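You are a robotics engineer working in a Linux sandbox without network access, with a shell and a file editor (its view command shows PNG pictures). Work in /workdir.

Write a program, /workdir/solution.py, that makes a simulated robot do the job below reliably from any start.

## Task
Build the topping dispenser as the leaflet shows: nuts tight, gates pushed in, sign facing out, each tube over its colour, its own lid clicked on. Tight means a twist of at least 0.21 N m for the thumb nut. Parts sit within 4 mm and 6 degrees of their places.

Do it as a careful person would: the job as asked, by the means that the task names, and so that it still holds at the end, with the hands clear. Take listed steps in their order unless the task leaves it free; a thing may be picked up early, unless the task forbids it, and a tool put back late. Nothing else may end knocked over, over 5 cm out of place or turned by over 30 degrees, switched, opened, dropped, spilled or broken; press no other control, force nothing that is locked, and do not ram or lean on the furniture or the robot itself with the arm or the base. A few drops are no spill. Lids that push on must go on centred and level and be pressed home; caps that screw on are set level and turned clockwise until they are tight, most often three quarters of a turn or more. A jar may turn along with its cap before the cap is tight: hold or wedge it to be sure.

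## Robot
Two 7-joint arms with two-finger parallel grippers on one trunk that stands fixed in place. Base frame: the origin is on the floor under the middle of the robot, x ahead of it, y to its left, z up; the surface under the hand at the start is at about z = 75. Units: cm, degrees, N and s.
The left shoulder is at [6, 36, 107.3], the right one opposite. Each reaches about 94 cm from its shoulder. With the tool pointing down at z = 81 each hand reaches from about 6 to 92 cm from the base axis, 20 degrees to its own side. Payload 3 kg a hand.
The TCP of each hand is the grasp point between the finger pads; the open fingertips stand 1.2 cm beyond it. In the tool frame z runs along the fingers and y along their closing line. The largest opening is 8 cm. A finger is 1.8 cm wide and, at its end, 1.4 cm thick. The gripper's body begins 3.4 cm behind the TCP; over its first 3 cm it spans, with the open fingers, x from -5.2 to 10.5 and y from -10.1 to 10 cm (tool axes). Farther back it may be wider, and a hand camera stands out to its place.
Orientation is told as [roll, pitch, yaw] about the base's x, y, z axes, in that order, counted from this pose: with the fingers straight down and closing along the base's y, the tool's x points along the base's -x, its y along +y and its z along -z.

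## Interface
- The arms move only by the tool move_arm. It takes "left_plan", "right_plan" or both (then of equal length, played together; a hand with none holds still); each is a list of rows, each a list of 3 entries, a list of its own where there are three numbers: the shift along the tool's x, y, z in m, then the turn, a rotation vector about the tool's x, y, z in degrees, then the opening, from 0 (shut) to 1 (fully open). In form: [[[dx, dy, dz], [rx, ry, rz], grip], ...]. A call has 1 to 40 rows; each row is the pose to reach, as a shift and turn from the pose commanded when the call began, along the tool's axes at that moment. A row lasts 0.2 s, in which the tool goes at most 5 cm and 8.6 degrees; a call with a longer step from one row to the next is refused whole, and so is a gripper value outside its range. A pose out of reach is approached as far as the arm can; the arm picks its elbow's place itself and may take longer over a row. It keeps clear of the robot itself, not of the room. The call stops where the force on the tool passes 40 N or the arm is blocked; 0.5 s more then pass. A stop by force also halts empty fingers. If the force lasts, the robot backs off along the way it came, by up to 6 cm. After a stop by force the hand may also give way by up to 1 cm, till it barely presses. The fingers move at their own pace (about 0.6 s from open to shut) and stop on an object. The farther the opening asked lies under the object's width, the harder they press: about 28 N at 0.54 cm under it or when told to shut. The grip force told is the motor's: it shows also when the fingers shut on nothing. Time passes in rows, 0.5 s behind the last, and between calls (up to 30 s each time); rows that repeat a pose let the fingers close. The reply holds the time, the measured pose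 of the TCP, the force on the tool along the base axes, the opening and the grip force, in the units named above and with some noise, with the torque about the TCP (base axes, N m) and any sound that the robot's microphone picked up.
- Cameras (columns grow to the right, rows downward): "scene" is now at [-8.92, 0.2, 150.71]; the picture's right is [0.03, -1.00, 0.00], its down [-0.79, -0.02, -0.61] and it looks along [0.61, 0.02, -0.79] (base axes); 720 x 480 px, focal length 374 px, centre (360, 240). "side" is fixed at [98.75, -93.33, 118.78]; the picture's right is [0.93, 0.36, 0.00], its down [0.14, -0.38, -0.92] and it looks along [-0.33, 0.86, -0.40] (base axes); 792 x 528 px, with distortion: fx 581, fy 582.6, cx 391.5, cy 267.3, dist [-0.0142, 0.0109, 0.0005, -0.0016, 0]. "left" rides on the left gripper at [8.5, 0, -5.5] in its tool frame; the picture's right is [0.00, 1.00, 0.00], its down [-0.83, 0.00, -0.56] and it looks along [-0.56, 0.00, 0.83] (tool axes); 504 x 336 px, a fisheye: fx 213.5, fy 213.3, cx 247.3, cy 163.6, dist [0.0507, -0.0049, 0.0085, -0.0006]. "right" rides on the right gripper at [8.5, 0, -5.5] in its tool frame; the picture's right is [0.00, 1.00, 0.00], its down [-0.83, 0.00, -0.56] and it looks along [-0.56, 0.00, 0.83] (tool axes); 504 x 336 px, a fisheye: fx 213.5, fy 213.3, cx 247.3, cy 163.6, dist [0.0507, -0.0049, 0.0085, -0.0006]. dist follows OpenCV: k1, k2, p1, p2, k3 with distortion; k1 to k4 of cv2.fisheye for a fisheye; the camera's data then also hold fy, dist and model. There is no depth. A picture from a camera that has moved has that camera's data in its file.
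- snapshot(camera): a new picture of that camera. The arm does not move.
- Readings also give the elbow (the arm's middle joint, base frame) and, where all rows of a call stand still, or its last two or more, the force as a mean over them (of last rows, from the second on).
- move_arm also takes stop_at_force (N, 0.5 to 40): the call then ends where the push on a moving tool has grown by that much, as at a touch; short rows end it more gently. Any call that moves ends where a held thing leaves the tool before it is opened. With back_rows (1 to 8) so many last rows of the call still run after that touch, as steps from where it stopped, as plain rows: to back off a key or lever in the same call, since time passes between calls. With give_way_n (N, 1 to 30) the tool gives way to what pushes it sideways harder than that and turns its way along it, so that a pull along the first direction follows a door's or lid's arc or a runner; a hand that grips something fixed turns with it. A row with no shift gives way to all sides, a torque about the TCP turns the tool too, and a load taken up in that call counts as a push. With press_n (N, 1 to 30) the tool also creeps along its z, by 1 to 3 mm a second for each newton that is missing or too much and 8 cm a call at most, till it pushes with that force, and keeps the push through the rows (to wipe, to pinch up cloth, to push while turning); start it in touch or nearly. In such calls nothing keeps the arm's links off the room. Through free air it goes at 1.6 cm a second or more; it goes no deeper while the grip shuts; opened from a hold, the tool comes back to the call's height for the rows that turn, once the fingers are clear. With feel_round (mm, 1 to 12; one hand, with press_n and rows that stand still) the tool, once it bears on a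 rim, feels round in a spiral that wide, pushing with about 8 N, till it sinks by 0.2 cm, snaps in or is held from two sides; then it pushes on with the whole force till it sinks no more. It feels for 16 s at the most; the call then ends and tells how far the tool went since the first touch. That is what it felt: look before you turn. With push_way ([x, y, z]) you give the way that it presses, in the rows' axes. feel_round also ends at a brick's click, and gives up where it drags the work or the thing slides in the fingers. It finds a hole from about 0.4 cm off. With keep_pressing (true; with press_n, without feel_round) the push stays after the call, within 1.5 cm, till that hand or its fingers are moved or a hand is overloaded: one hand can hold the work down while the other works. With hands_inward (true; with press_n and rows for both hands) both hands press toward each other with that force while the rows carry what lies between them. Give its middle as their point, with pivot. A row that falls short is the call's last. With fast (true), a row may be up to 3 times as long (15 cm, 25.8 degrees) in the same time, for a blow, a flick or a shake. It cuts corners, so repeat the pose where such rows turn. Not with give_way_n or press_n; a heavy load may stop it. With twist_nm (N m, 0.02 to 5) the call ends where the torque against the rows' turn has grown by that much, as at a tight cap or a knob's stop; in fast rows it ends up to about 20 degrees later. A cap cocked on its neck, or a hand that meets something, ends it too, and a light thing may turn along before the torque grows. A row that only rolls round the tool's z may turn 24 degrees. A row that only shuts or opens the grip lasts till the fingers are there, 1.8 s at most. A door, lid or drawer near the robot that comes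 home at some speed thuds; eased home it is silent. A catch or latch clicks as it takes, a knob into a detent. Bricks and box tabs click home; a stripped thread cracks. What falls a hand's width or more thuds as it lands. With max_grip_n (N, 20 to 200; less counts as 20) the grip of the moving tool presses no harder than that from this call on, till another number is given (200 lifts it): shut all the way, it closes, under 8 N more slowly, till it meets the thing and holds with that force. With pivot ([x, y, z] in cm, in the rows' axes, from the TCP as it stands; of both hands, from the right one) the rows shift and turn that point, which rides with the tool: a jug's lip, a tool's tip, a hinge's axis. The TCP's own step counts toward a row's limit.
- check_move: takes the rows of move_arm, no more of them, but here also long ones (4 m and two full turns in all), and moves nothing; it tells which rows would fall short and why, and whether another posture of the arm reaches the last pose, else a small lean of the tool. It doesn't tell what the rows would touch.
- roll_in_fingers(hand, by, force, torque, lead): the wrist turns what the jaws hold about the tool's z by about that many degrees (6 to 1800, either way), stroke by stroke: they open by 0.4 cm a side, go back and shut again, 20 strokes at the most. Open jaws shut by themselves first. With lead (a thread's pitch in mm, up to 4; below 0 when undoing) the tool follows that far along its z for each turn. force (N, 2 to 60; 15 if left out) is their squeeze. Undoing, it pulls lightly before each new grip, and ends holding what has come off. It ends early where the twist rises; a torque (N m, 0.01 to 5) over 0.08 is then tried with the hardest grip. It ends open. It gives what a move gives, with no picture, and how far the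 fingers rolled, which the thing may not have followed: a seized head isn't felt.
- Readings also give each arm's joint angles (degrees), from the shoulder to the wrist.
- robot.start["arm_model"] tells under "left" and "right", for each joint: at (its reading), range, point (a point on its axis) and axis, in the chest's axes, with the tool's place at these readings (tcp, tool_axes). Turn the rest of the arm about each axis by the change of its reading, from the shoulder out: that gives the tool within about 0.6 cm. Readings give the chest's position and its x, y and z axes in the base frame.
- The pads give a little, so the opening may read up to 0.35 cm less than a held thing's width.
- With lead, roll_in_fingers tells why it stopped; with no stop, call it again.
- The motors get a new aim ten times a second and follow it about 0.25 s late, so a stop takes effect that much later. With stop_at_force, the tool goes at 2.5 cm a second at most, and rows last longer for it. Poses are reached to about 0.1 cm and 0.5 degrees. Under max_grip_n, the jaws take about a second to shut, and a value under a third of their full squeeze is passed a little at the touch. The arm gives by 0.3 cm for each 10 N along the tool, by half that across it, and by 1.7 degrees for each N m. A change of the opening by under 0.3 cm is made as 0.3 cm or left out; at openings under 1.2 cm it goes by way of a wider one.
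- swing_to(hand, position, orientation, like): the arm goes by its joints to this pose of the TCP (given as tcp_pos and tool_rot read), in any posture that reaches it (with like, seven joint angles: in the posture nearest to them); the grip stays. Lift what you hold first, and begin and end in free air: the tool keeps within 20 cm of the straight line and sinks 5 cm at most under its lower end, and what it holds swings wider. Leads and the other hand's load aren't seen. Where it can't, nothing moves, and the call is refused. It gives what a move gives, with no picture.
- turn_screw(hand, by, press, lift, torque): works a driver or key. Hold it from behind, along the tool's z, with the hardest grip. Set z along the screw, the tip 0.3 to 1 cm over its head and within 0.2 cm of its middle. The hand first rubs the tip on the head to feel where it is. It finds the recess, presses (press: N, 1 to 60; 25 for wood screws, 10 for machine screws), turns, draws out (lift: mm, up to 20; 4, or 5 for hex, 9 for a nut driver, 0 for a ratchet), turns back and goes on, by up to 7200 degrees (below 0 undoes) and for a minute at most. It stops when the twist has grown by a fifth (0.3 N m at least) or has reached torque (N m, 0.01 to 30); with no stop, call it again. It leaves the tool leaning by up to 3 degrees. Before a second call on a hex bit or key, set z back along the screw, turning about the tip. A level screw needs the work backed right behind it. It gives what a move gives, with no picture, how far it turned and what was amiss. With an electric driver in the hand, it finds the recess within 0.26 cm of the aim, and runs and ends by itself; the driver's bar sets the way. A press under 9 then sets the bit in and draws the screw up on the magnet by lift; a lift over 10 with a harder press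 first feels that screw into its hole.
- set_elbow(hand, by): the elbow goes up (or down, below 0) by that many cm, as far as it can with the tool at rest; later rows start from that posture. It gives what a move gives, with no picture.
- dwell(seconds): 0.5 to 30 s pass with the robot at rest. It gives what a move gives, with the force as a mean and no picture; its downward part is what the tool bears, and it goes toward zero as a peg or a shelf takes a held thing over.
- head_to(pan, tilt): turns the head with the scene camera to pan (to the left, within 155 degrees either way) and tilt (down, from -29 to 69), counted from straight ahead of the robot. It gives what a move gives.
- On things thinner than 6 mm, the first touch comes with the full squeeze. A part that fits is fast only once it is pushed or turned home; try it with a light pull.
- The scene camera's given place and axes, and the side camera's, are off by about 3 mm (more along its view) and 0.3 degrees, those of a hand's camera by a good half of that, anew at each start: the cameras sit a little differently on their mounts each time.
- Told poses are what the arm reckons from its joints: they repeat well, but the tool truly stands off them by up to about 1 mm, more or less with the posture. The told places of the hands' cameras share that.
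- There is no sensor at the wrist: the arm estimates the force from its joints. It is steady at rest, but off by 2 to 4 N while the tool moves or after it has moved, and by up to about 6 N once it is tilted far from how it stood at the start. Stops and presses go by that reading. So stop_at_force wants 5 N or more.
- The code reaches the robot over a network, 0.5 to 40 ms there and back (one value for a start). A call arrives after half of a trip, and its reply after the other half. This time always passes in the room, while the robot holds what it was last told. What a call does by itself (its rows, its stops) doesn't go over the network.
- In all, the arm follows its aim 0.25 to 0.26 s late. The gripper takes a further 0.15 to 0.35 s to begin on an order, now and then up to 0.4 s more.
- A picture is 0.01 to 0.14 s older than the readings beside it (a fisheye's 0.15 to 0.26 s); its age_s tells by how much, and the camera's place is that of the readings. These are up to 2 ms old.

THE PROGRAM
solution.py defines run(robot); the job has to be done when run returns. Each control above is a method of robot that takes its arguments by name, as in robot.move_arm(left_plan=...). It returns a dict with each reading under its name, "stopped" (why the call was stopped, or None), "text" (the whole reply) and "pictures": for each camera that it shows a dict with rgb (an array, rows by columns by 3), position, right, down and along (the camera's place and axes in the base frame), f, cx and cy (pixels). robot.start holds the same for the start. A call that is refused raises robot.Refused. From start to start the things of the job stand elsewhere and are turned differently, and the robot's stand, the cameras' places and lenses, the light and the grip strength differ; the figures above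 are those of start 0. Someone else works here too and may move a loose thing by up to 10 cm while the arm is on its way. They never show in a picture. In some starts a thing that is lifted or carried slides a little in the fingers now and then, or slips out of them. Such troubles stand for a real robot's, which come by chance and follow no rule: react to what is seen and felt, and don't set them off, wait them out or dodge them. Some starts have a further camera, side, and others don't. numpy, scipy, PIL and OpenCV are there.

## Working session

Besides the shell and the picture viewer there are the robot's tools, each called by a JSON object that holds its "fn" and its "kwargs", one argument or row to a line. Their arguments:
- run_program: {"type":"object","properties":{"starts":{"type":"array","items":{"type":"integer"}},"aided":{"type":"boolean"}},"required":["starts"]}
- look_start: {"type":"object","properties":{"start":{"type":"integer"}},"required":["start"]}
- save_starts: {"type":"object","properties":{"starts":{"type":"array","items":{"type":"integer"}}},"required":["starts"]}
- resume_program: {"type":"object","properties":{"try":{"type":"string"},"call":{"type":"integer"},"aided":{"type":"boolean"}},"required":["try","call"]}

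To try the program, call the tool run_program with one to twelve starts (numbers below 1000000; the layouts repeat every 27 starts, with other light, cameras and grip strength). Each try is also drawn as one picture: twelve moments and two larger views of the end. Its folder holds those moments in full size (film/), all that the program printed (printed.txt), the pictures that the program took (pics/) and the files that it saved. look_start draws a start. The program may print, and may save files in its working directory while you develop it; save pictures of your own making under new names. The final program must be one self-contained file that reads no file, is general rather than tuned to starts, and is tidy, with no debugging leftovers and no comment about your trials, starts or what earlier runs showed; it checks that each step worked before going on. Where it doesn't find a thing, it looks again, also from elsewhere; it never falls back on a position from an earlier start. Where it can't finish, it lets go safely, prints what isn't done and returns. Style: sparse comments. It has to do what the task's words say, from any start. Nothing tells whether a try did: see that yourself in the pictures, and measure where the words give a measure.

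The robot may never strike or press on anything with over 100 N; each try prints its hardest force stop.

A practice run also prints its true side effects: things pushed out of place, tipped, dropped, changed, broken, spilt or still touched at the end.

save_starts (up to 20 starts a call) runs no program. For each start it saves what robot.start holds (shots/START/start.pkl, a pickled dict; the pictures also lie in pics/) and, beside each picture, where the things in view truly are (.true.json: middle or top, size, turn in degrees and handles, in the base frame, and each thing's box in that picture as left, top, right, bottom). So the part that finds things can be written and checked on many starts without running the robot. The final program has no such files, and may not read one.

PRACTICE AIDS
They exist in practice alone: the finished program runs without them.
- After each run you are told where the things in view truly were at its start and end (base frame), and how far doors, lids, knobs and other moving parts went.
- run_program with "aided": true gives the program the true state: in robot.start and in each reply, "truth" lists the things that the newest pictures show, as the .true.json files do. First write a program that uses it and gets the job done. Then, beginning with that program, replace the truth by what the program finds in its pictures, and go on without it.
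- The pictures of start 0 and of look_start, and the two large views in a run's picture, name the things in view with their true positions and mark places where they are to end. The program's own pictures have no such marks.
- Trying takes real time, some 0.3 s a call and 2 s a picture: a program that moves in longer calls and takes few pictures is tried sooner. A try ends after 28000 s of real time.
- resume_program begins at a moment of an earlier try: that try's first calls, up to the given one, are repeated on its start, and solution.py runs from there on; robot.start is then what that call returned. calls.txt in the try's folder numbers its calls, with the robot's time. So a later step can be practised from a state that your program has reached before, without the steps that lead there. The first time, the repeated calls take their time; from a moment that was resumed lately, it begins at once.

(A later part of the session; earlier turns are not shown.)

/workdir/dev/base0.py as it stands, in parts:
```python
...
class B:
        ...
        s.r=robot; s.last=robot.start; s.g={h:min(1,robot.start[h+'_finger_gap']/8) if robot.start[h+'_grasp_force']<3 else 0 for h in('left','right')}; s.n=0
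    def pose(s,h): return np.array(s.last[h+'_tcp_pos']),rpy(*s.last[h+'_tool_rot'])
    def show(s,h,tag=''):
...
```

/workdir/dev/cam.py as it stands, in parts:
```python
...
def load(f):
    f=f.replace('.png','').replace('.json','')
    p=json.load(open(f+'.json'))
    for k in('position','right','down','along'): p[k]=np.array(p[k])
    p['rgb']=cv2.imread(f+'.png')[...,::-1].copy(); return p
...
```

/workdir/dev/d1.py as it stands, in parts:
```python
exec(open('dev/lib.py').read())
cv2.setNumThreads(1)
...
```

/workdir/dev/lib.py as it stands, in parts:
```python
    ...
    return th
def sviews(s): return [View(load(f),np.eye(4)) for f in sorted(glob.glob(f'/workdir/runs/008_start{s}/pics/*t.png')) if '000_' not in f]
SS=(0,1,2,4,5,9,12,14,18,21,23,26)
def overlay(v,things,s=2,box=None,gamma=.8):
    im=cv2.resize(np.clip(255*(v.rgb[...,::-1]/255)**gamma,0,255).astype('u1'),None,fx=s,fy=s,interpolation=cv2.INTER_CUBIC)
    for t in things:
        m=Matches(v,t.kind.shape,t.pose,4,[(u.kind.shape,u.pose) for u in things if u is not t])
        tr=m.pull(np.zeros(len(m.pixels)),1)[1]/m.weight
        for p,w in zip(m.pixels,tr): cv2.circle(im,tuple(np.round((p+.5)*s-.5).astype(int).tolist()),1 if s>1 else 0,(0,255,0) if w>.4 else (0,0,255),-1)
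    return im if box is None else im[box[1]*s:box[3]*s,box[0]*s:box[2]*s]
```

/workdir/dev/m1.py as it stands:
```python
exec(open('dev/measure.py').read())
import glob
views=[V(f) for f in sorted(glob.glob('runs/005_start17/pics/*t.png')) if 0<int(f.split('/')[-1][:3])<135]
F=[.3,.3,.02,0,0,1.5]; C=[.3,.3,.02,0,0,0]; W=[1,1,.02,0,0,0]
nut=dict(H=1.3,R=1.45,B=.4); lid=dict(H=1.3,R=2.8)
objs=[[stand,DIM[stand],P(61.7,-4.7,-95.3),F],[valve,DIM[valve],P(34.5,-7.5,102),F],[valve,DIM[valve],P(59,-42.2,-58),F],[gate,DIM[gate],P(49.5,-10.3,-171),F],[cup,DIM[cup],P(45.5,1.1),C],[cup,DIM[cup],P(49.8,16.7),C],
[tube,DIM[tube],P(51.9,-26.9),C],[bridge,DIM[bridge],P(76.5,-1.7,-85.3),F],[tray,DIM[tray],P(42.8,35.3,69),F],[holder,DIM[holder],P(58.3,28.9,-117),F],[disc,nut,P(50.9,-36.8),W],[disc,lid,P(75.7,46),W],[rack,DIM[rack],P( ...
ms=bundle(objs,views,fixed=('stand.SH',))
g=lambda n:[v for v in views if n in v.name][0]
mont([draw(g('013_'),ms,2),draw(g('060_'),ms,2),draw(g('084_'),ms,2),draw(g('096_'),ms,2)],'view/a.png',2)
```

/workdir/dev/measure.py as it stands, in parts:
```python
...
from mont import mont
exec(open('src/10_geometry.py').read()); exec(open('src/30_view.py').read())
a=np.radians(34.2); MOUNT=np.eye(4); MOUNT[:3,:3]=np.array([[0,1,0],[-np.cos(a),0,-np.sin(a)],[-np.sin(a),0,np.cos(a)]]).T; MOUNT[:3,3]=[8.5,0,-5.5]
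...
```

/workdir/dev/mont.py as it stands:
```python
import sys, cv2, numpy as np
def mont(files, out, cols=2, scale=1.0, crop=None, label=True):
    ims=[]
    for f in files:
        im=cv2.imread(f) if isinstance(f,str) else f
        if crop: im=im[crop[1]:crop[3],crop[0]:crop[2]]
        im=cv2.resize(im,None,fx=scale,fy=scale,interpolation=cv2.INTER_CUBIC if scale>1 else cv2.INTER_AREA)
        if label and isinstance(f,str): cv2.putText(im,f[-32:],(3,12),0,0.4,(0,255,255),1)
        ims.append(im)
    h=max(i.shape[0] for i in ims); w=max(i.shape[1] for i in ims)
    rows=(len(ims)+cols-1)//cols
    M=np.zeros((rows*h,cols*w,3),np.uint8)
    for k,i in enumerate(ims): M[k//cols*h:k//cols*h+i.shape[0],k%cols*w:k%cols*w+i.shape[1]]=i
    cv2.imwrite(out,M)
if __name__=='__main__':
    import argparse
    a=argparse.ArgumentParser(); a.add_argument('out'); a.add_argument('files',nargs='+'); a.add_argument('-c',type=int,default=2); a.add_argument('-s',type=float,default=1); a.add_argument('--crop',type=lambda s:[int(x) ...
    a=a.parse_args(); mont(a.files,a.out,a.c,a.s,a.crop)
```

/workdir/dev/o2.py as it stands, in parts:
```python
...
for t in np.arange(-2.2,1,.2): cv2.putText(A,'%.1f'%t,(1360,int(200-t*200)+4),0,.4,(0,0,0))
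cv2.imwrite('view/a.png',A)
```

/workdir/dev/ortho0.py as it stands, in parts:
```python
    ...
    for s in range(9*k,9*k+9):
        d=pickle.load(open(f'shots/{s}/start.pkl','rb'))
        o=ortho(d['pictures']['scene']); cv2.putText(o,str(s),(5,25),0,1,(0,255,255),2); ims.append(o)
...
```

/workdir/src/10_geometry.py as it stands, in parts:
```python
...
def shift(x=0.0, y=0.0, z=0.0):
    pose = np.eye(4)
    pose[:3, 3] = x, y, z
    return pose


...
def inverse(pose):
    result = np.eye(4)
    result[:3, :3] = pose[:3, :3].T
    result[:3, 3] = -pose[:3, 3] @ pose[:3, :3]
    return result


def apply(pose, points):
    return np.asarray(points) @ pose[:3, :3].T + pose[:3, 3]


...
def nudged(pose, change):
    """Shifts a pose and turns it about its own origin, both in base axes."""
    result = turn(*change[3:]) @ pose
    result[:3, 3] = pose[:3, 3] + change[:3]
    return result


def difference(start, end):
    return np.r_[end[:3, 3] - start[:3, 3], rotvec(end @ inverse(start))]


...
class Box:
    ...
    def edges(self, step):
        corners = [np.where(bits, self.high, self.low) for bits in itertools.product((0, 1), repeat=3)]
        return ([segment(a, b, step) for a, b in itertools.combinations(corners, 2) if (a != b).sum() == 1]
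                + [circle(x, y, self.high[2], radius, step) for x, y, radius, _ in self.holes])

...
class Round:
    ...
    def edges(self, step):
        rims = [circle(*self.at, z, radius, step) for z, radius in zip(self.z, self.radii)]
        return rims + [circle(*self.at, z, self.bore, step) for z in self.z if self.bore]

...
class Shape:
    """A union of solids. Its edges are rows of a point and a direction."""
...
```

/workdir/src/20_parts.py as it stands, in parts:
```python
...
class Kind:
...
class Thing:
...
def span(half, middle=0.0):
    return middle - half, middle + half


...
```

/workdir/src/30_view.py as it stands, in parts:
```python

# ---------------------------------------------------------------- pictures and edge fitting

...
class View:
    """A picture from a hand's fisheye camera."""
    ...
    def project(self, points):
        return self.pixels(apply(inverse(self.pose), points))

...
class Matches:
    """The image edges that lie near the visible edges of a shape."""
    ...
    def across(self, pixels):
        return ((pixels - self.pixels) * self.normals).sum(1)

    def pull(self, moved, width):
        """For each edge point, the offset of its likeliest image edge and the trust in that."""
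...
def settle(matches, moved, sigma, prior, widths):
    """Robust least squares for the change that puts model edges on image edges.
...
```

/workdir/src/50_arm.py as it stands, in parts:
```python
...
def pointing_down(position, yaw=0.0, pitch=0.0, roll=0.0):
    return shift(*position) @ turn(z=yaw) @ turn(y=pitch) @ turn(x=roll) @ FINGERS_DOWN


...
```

```bash
cd /workdir
cat > /tmp/t.py <<'EOF'
exec(open('dev/lib.py').read())
ims=[]
TIP=Kind('t',Shape([Box(span(.88),(s*4,s*5.4),(-.65,1.1)) for s in SIDES],step=.1))
for s,f in ((0,'013_left'),(12,'021_right'),(23,'017_left'),(5,'021_right')):
    v=View(load(f'runs/008_start{s}/pics/'+f),np.eye(4)); tool=v.hands[0][1]; v.hands=[]
    for box in((120,205,190,275),(305,205,375,275)): ims.append(overlay(v,[Thing(TIP,tool)],6,box,.55))
mont(ims,'view/a.png',4)
import pickle
M=[]
for s in range(12):
    d=pickle.load(open(f'shots/{s}/start.pkl','rb'))
    for h in('left','right'):
        r,p,y=d[h+'_tool_rot']; v=View(d['pictures'][h],np.eye(4)); M.append(np.r_[difference(MOUNT,inverse(pointing_down(d[h+'_tcp_pos'],y,p,r))@v.told),v.focal,v.middle])
print(np.array(M)[:8],np.mean(M,0),np.std(M,0))
EOF
python /tmp/t.py
```

```text
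[[ -0.11  -0.04   0.03  -0.05  -0.    -0.05 213.5  213.3  247.3  163.6 ]
 [  0.03   0.03   0.05  -0.04  -0.07   0.01 213.5  213.3  247.3  163.6 ]
 [ -0.11  -0.02   0.01  -0.06  -0.09   0.04 213.5  213.3  247.3  163.6 ]
 [  0.04   0.03   0.06  -0.05  -0.08   0.02 213.5  213.3  247.3  163.6 ]
 [ -0.1   -0.04   0.04   0.1   -0.06  -0.11 213.5  213.3  247.3  163.6 ]
 [  0.03   0.02   0.09   0.04  -0.06  -0.09 213.5  213.3  247.3  163.6 ]
 [ -0.13  -0.04   0.04   0.03  -0.05   0.03 213.5  213.3  247.3  163.6 ]
 [  0.06   0.02   0.05   0.05  -0.02   0.02 213.5  213.3  247.3  163.6 ]] [ -0.03  -0.     0.04  -0.01  -0.05   0.   213.5  213.3  247.3  163.6 ] [0.08 0.03 0.02 0.06 0.05 0.05 0.   0.   0.   0.  ]
```

View /workdir/view/a.png

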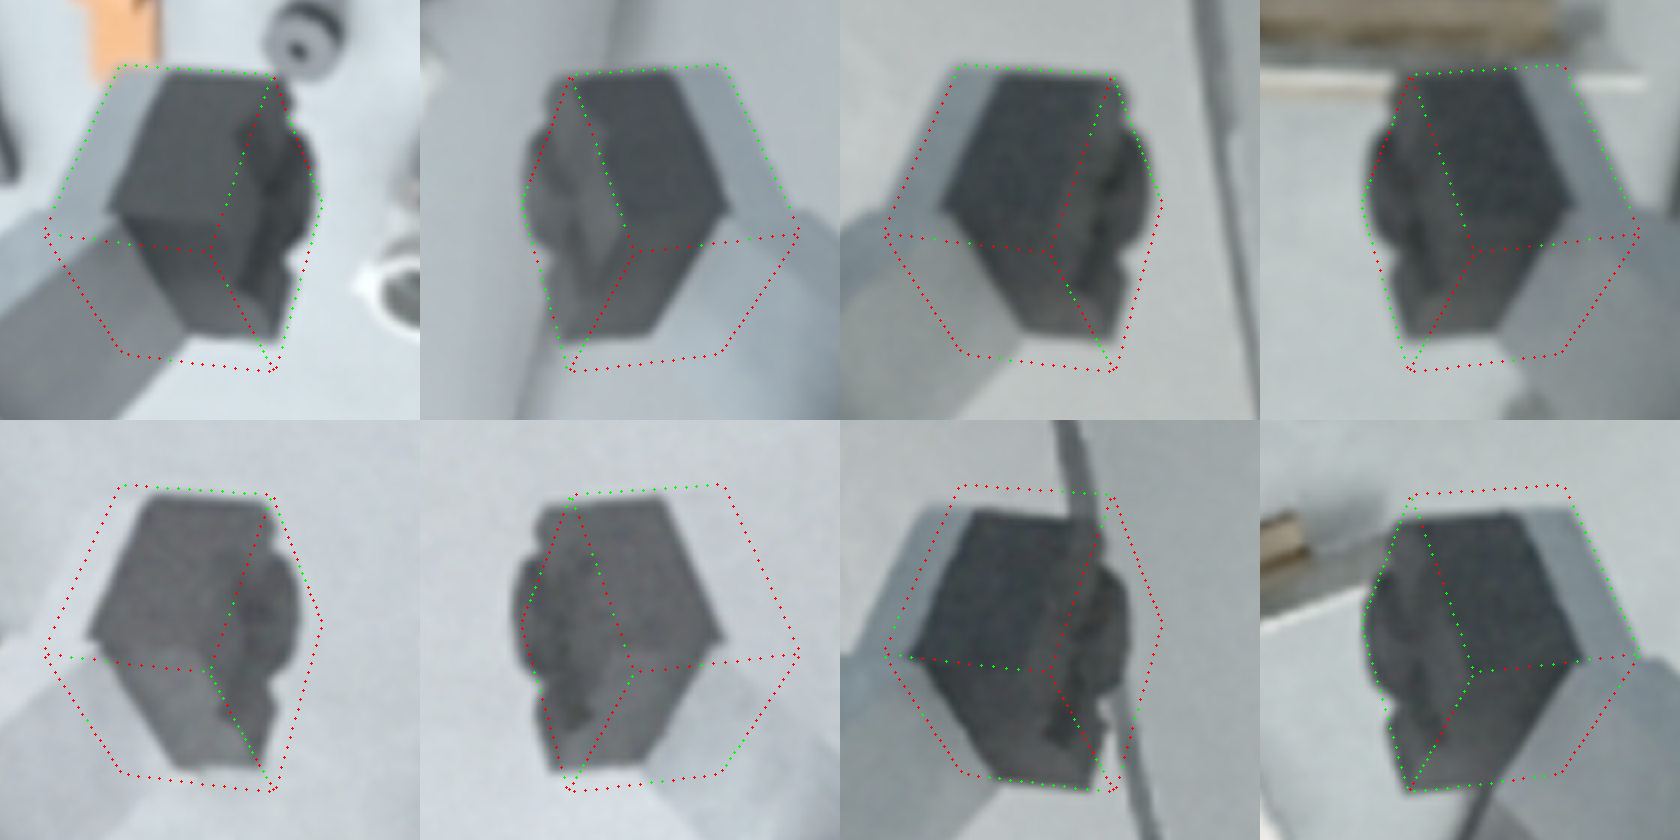

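```bash
cd /workdir && cat > dev/tips.py <<'EOF'
exec(open('dev/lib.py').read())
def lines(p):
    zt,y1,y2,zb,sl,s2=p; L=[]
    for s in SIDES:
        for a,b in [((.88,4.15,zt),(.88,4.7,zt)),((.88,y1,.9),(.88,y1+sl,-.35)),((.6,y2,-.55),(-.7,y2+s2,-.55)),((-.88,4.1,zb),(-.88,4.6,zb))]:
            a=np.array(a)*[1,s,1]; b=np.array(b)*[1,s,1]; d=(b-a)/np.linalg.norm(b-a)
            L+= [np.r_[a+(b-a)*t,d] for t in np.linspace(0,1,7)]
    return np.array(L)
sh=Shape([],step=.2)
V=[]
for s in range(40):
    for h in('left','right'):
        v=View(load(f'shots/{s}/pics/000_{h}'),np.eye(4)); v.hands=[]; v.pose=MOUNT.copy(); V.append(v)
p=np.array([1.05,4.8,4.8,-.55,0,0]); C=np.zeros((len(V),6)); sig=np.array([.2,.2,.2,.15,.15,.15])
for i,v in enumerate(V):
    best=-1
    for dy in np.arange(-.45,.46,.05):
        for dz in np.arange(-.6,.61,.06):
            m=Matches(v,sh,shift(0,dy,dz),2,edges=lines(p)) if 0 else None
    m=Matches(v,sh,np.eye(4),12,edges=lines(p))
    G=[(m.pull(m.across(v.project(m.edges[:,:3]+[0,dy,dz])),1.2)[1].sum(),dy,dz) for dy in np.arange(-.45,.46,.05) for dz in np.arange(-.6,.61,.06)]
    C[i,1:3]=max(G)[1:]
for it in range(8):
    A=0;B=0;Q=[]
    for i,v in enumerate(V):
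        pose=nudged(np.eye(4),C[i]); m=Matches(v,sh,pose,4,edges=lines(p))
        C[i]+=settle([m],lambda c:[m.across(v.project(apply(nudged(np.eye(4),C[i]+c),m.edges[:,:3])))],sig,-C[i],[1.5,1])
        pose=nudged(np.eye(4),C[i]); m=Matches(v,sh,pose,4,edges=lines(p)); o,w=m.pull(np.zeros(56),1); Q.append((w.mean(),np.sqrt((w*o*o).sum()/w.sum())))
        J=np.column_stack([m.across(v.project(apply(pose,lines(p+1e-3*e)[:,:3])))/1e-3 for e in np.eye(6)])
        o=o-m.across(v.project(apply(nudged(np.eye(4),C[i]-np.median(C,0)*[1,1,1,0,0,0] if it<5 else C[i]-C.mean(0)*[1,1,1,0,0,0]),lines(p)[:,:3])))
        A=A+J.T@(J*w[:,None]);B=B+J.T@(w*o)
    p=p+np.linalg.solve(A,B); print(p.round(3).tolist(),C.mean(0),C.std(0),np.mean(Q,0),np.min(Q,0))
print(C[0::2].mean(0),C[1::2].mean(0),np.abs(C).max(0))
for i in(34,35): print(difference(np.eye(4),inverse(MOUNT)@inverse(nudged(np.eye(4),C[i]))@shift(*([.11,.03,-.03] if i%2==0 else [-.04,-.02,-.06]))@MOUNT))
EOF
python dev/tips.py; python dev/m1.py 2>&1 | head -3
```

```text
[1.073, 4.813, 4.725, -0.491, 0.022, -0.004] [ 0.02 -0.01  0.04  0.01  0.01 -0.01] [0.07 0.15 0.16 0.05 0.01 0.03] [0.48 0.62] [0.4  0.37]
[1.067, 4.854, 4.689, -0.452, 0.018, -0.004] [ 0.03 -0.01 -0.02  0.    0.01 -0.  ] [0.09 0.15 0.15 0.04 0.01 0.03] [0.56 0.58] [0.43 0.33]
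[1.018, 4.872, 4.715, -0.47, 0.014, -0.007] [ 0.   -0.02 -0.04 -0.    0.01  0.  ] [0.09 0.14 0.15 0.05 0.01 0.03] [0.65 0.4 ] [0.42 0.24]
[0.995, 4.879, 4.739, -0.485, 0.016, -0.005] [ 0.02 -0.02 -0.02  0.    0.    0.  ] [0.1  0.12 0.15 0.05 0.01 0.04] [0.68 0.29] [0.38 0.12]
[1.009, 4.901, 4.751, -0.476, 0.017, -0.006] [ 0.03 -0.02 -0.01  0.    0.    0.  ] [0.11 0.12 0.16 0.05 0.01 0.03] [0.7  0.26] [0.39 0.12]
[1.012, 4.915, 4.763, -0.474, 0.016, -0.007] [ 0.01 -0.02 -0.01  0.    0.    0.  ] [0.12 0.11 0.16 0.05 0.01 0.03] [0.71 0.24] [0.37 0.11]
[1.007, 4.918, 4.769, -0.477, 0.016, -0.007] [-0.   -0.02 -0.    0.    0.    0.  ] [0.12 0.1  0.16 0.05 0.01 0.03] [0.71 0.24] [0.37 0.11]
[1.002, 4.917, 4.771, -0.48, 0.016, -0.006] [-0.   -0.02 -0.    0.    0.    0.  ] [0.12 0.11 0.16 0.05 0.01 0.03] [0.71 0.23] [0.37 0.12]
[ 0.01 -0.02 -0.01  0.   -0.    0.  ] [-0.01 -0.02  0.01 -0.    0.   -0.  ] [0.32 0.41 0.42 0.12 0.02 0.07]
[ 0.1  -0.21  0.07  0.01 -0.   -0.02]
[ 0.13  0.08 -0.06 -0.01 -0.01 -0.03]
Traceback (most recent call last):
  File "/workdir/dev/m1.py", line 3, in <module>
    views=[V(f) for f in sorted(glob.glob('runs/005_start17/pics/*t.png')) if 0<int(f.split('/')[-1][:3])<135]
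```

```bash
cd /workdir && sed -i "s#exec(open('src/30_view.py').read())#exec(open('src/20_parts.py').read()); exec(open('src/30_view.py').read())#" dev/measure.py && python dev/m1.py 2>&1 | cut -c1-200 | head -8
```

```text
runs/005_start17left [ 0.208 -0.267  0.002 -0.157 -0.127 -0.289]
runs/005_start17righ [ 0.12   0.034 -0.106  0.086  0.056 -0.108]
view shifts rms [0.036 0.05  0.034]
stand [61.6  -4.78 75.14] -95.4 q 0.67 L=15.73 W=6.02 T=1.31 PH=9.23 PR=0.88 PX=14.01 PY=0.76 SH=11.80 SR=0.37 GL=6.05 GY=3.92 GT=0.32 GH=1.33 GX=11.74 GW=2.50 C0=7.44 C1=9.14 C2=9.14 CY=-4.85 CO=0.62
valve [34.44 -7.55 75.  ] 101.8 q 0.70 Z0=2.17 SR=1.06 X=2.41 Y=2.50 Z1=2.66 Z2=3.52 Z3=4.04 H=5.44 R=2.06 B=1.56 SX=1.59
valve [ 58.95 -42.25  75.  ] -57.7 q 0.69 Z0=2.17 SR=1.06 X=2.41 Y=2.50 Z1=2.66 Z2=3.52 Z3=4.04 H=5.44 R=2.06 B=1.56 SX=1.59
gate [ 49.46 -10.35  74.99] -171.0 q 0.75 X=1.39 Y=3.18 HY=-1.85 T=0.73 HX=1.34 H=2.50
cup [45.5   1.05 75.03] 0.0 q 0.66 F=0.33 R=2.44 H=3.08 B=2.16
```

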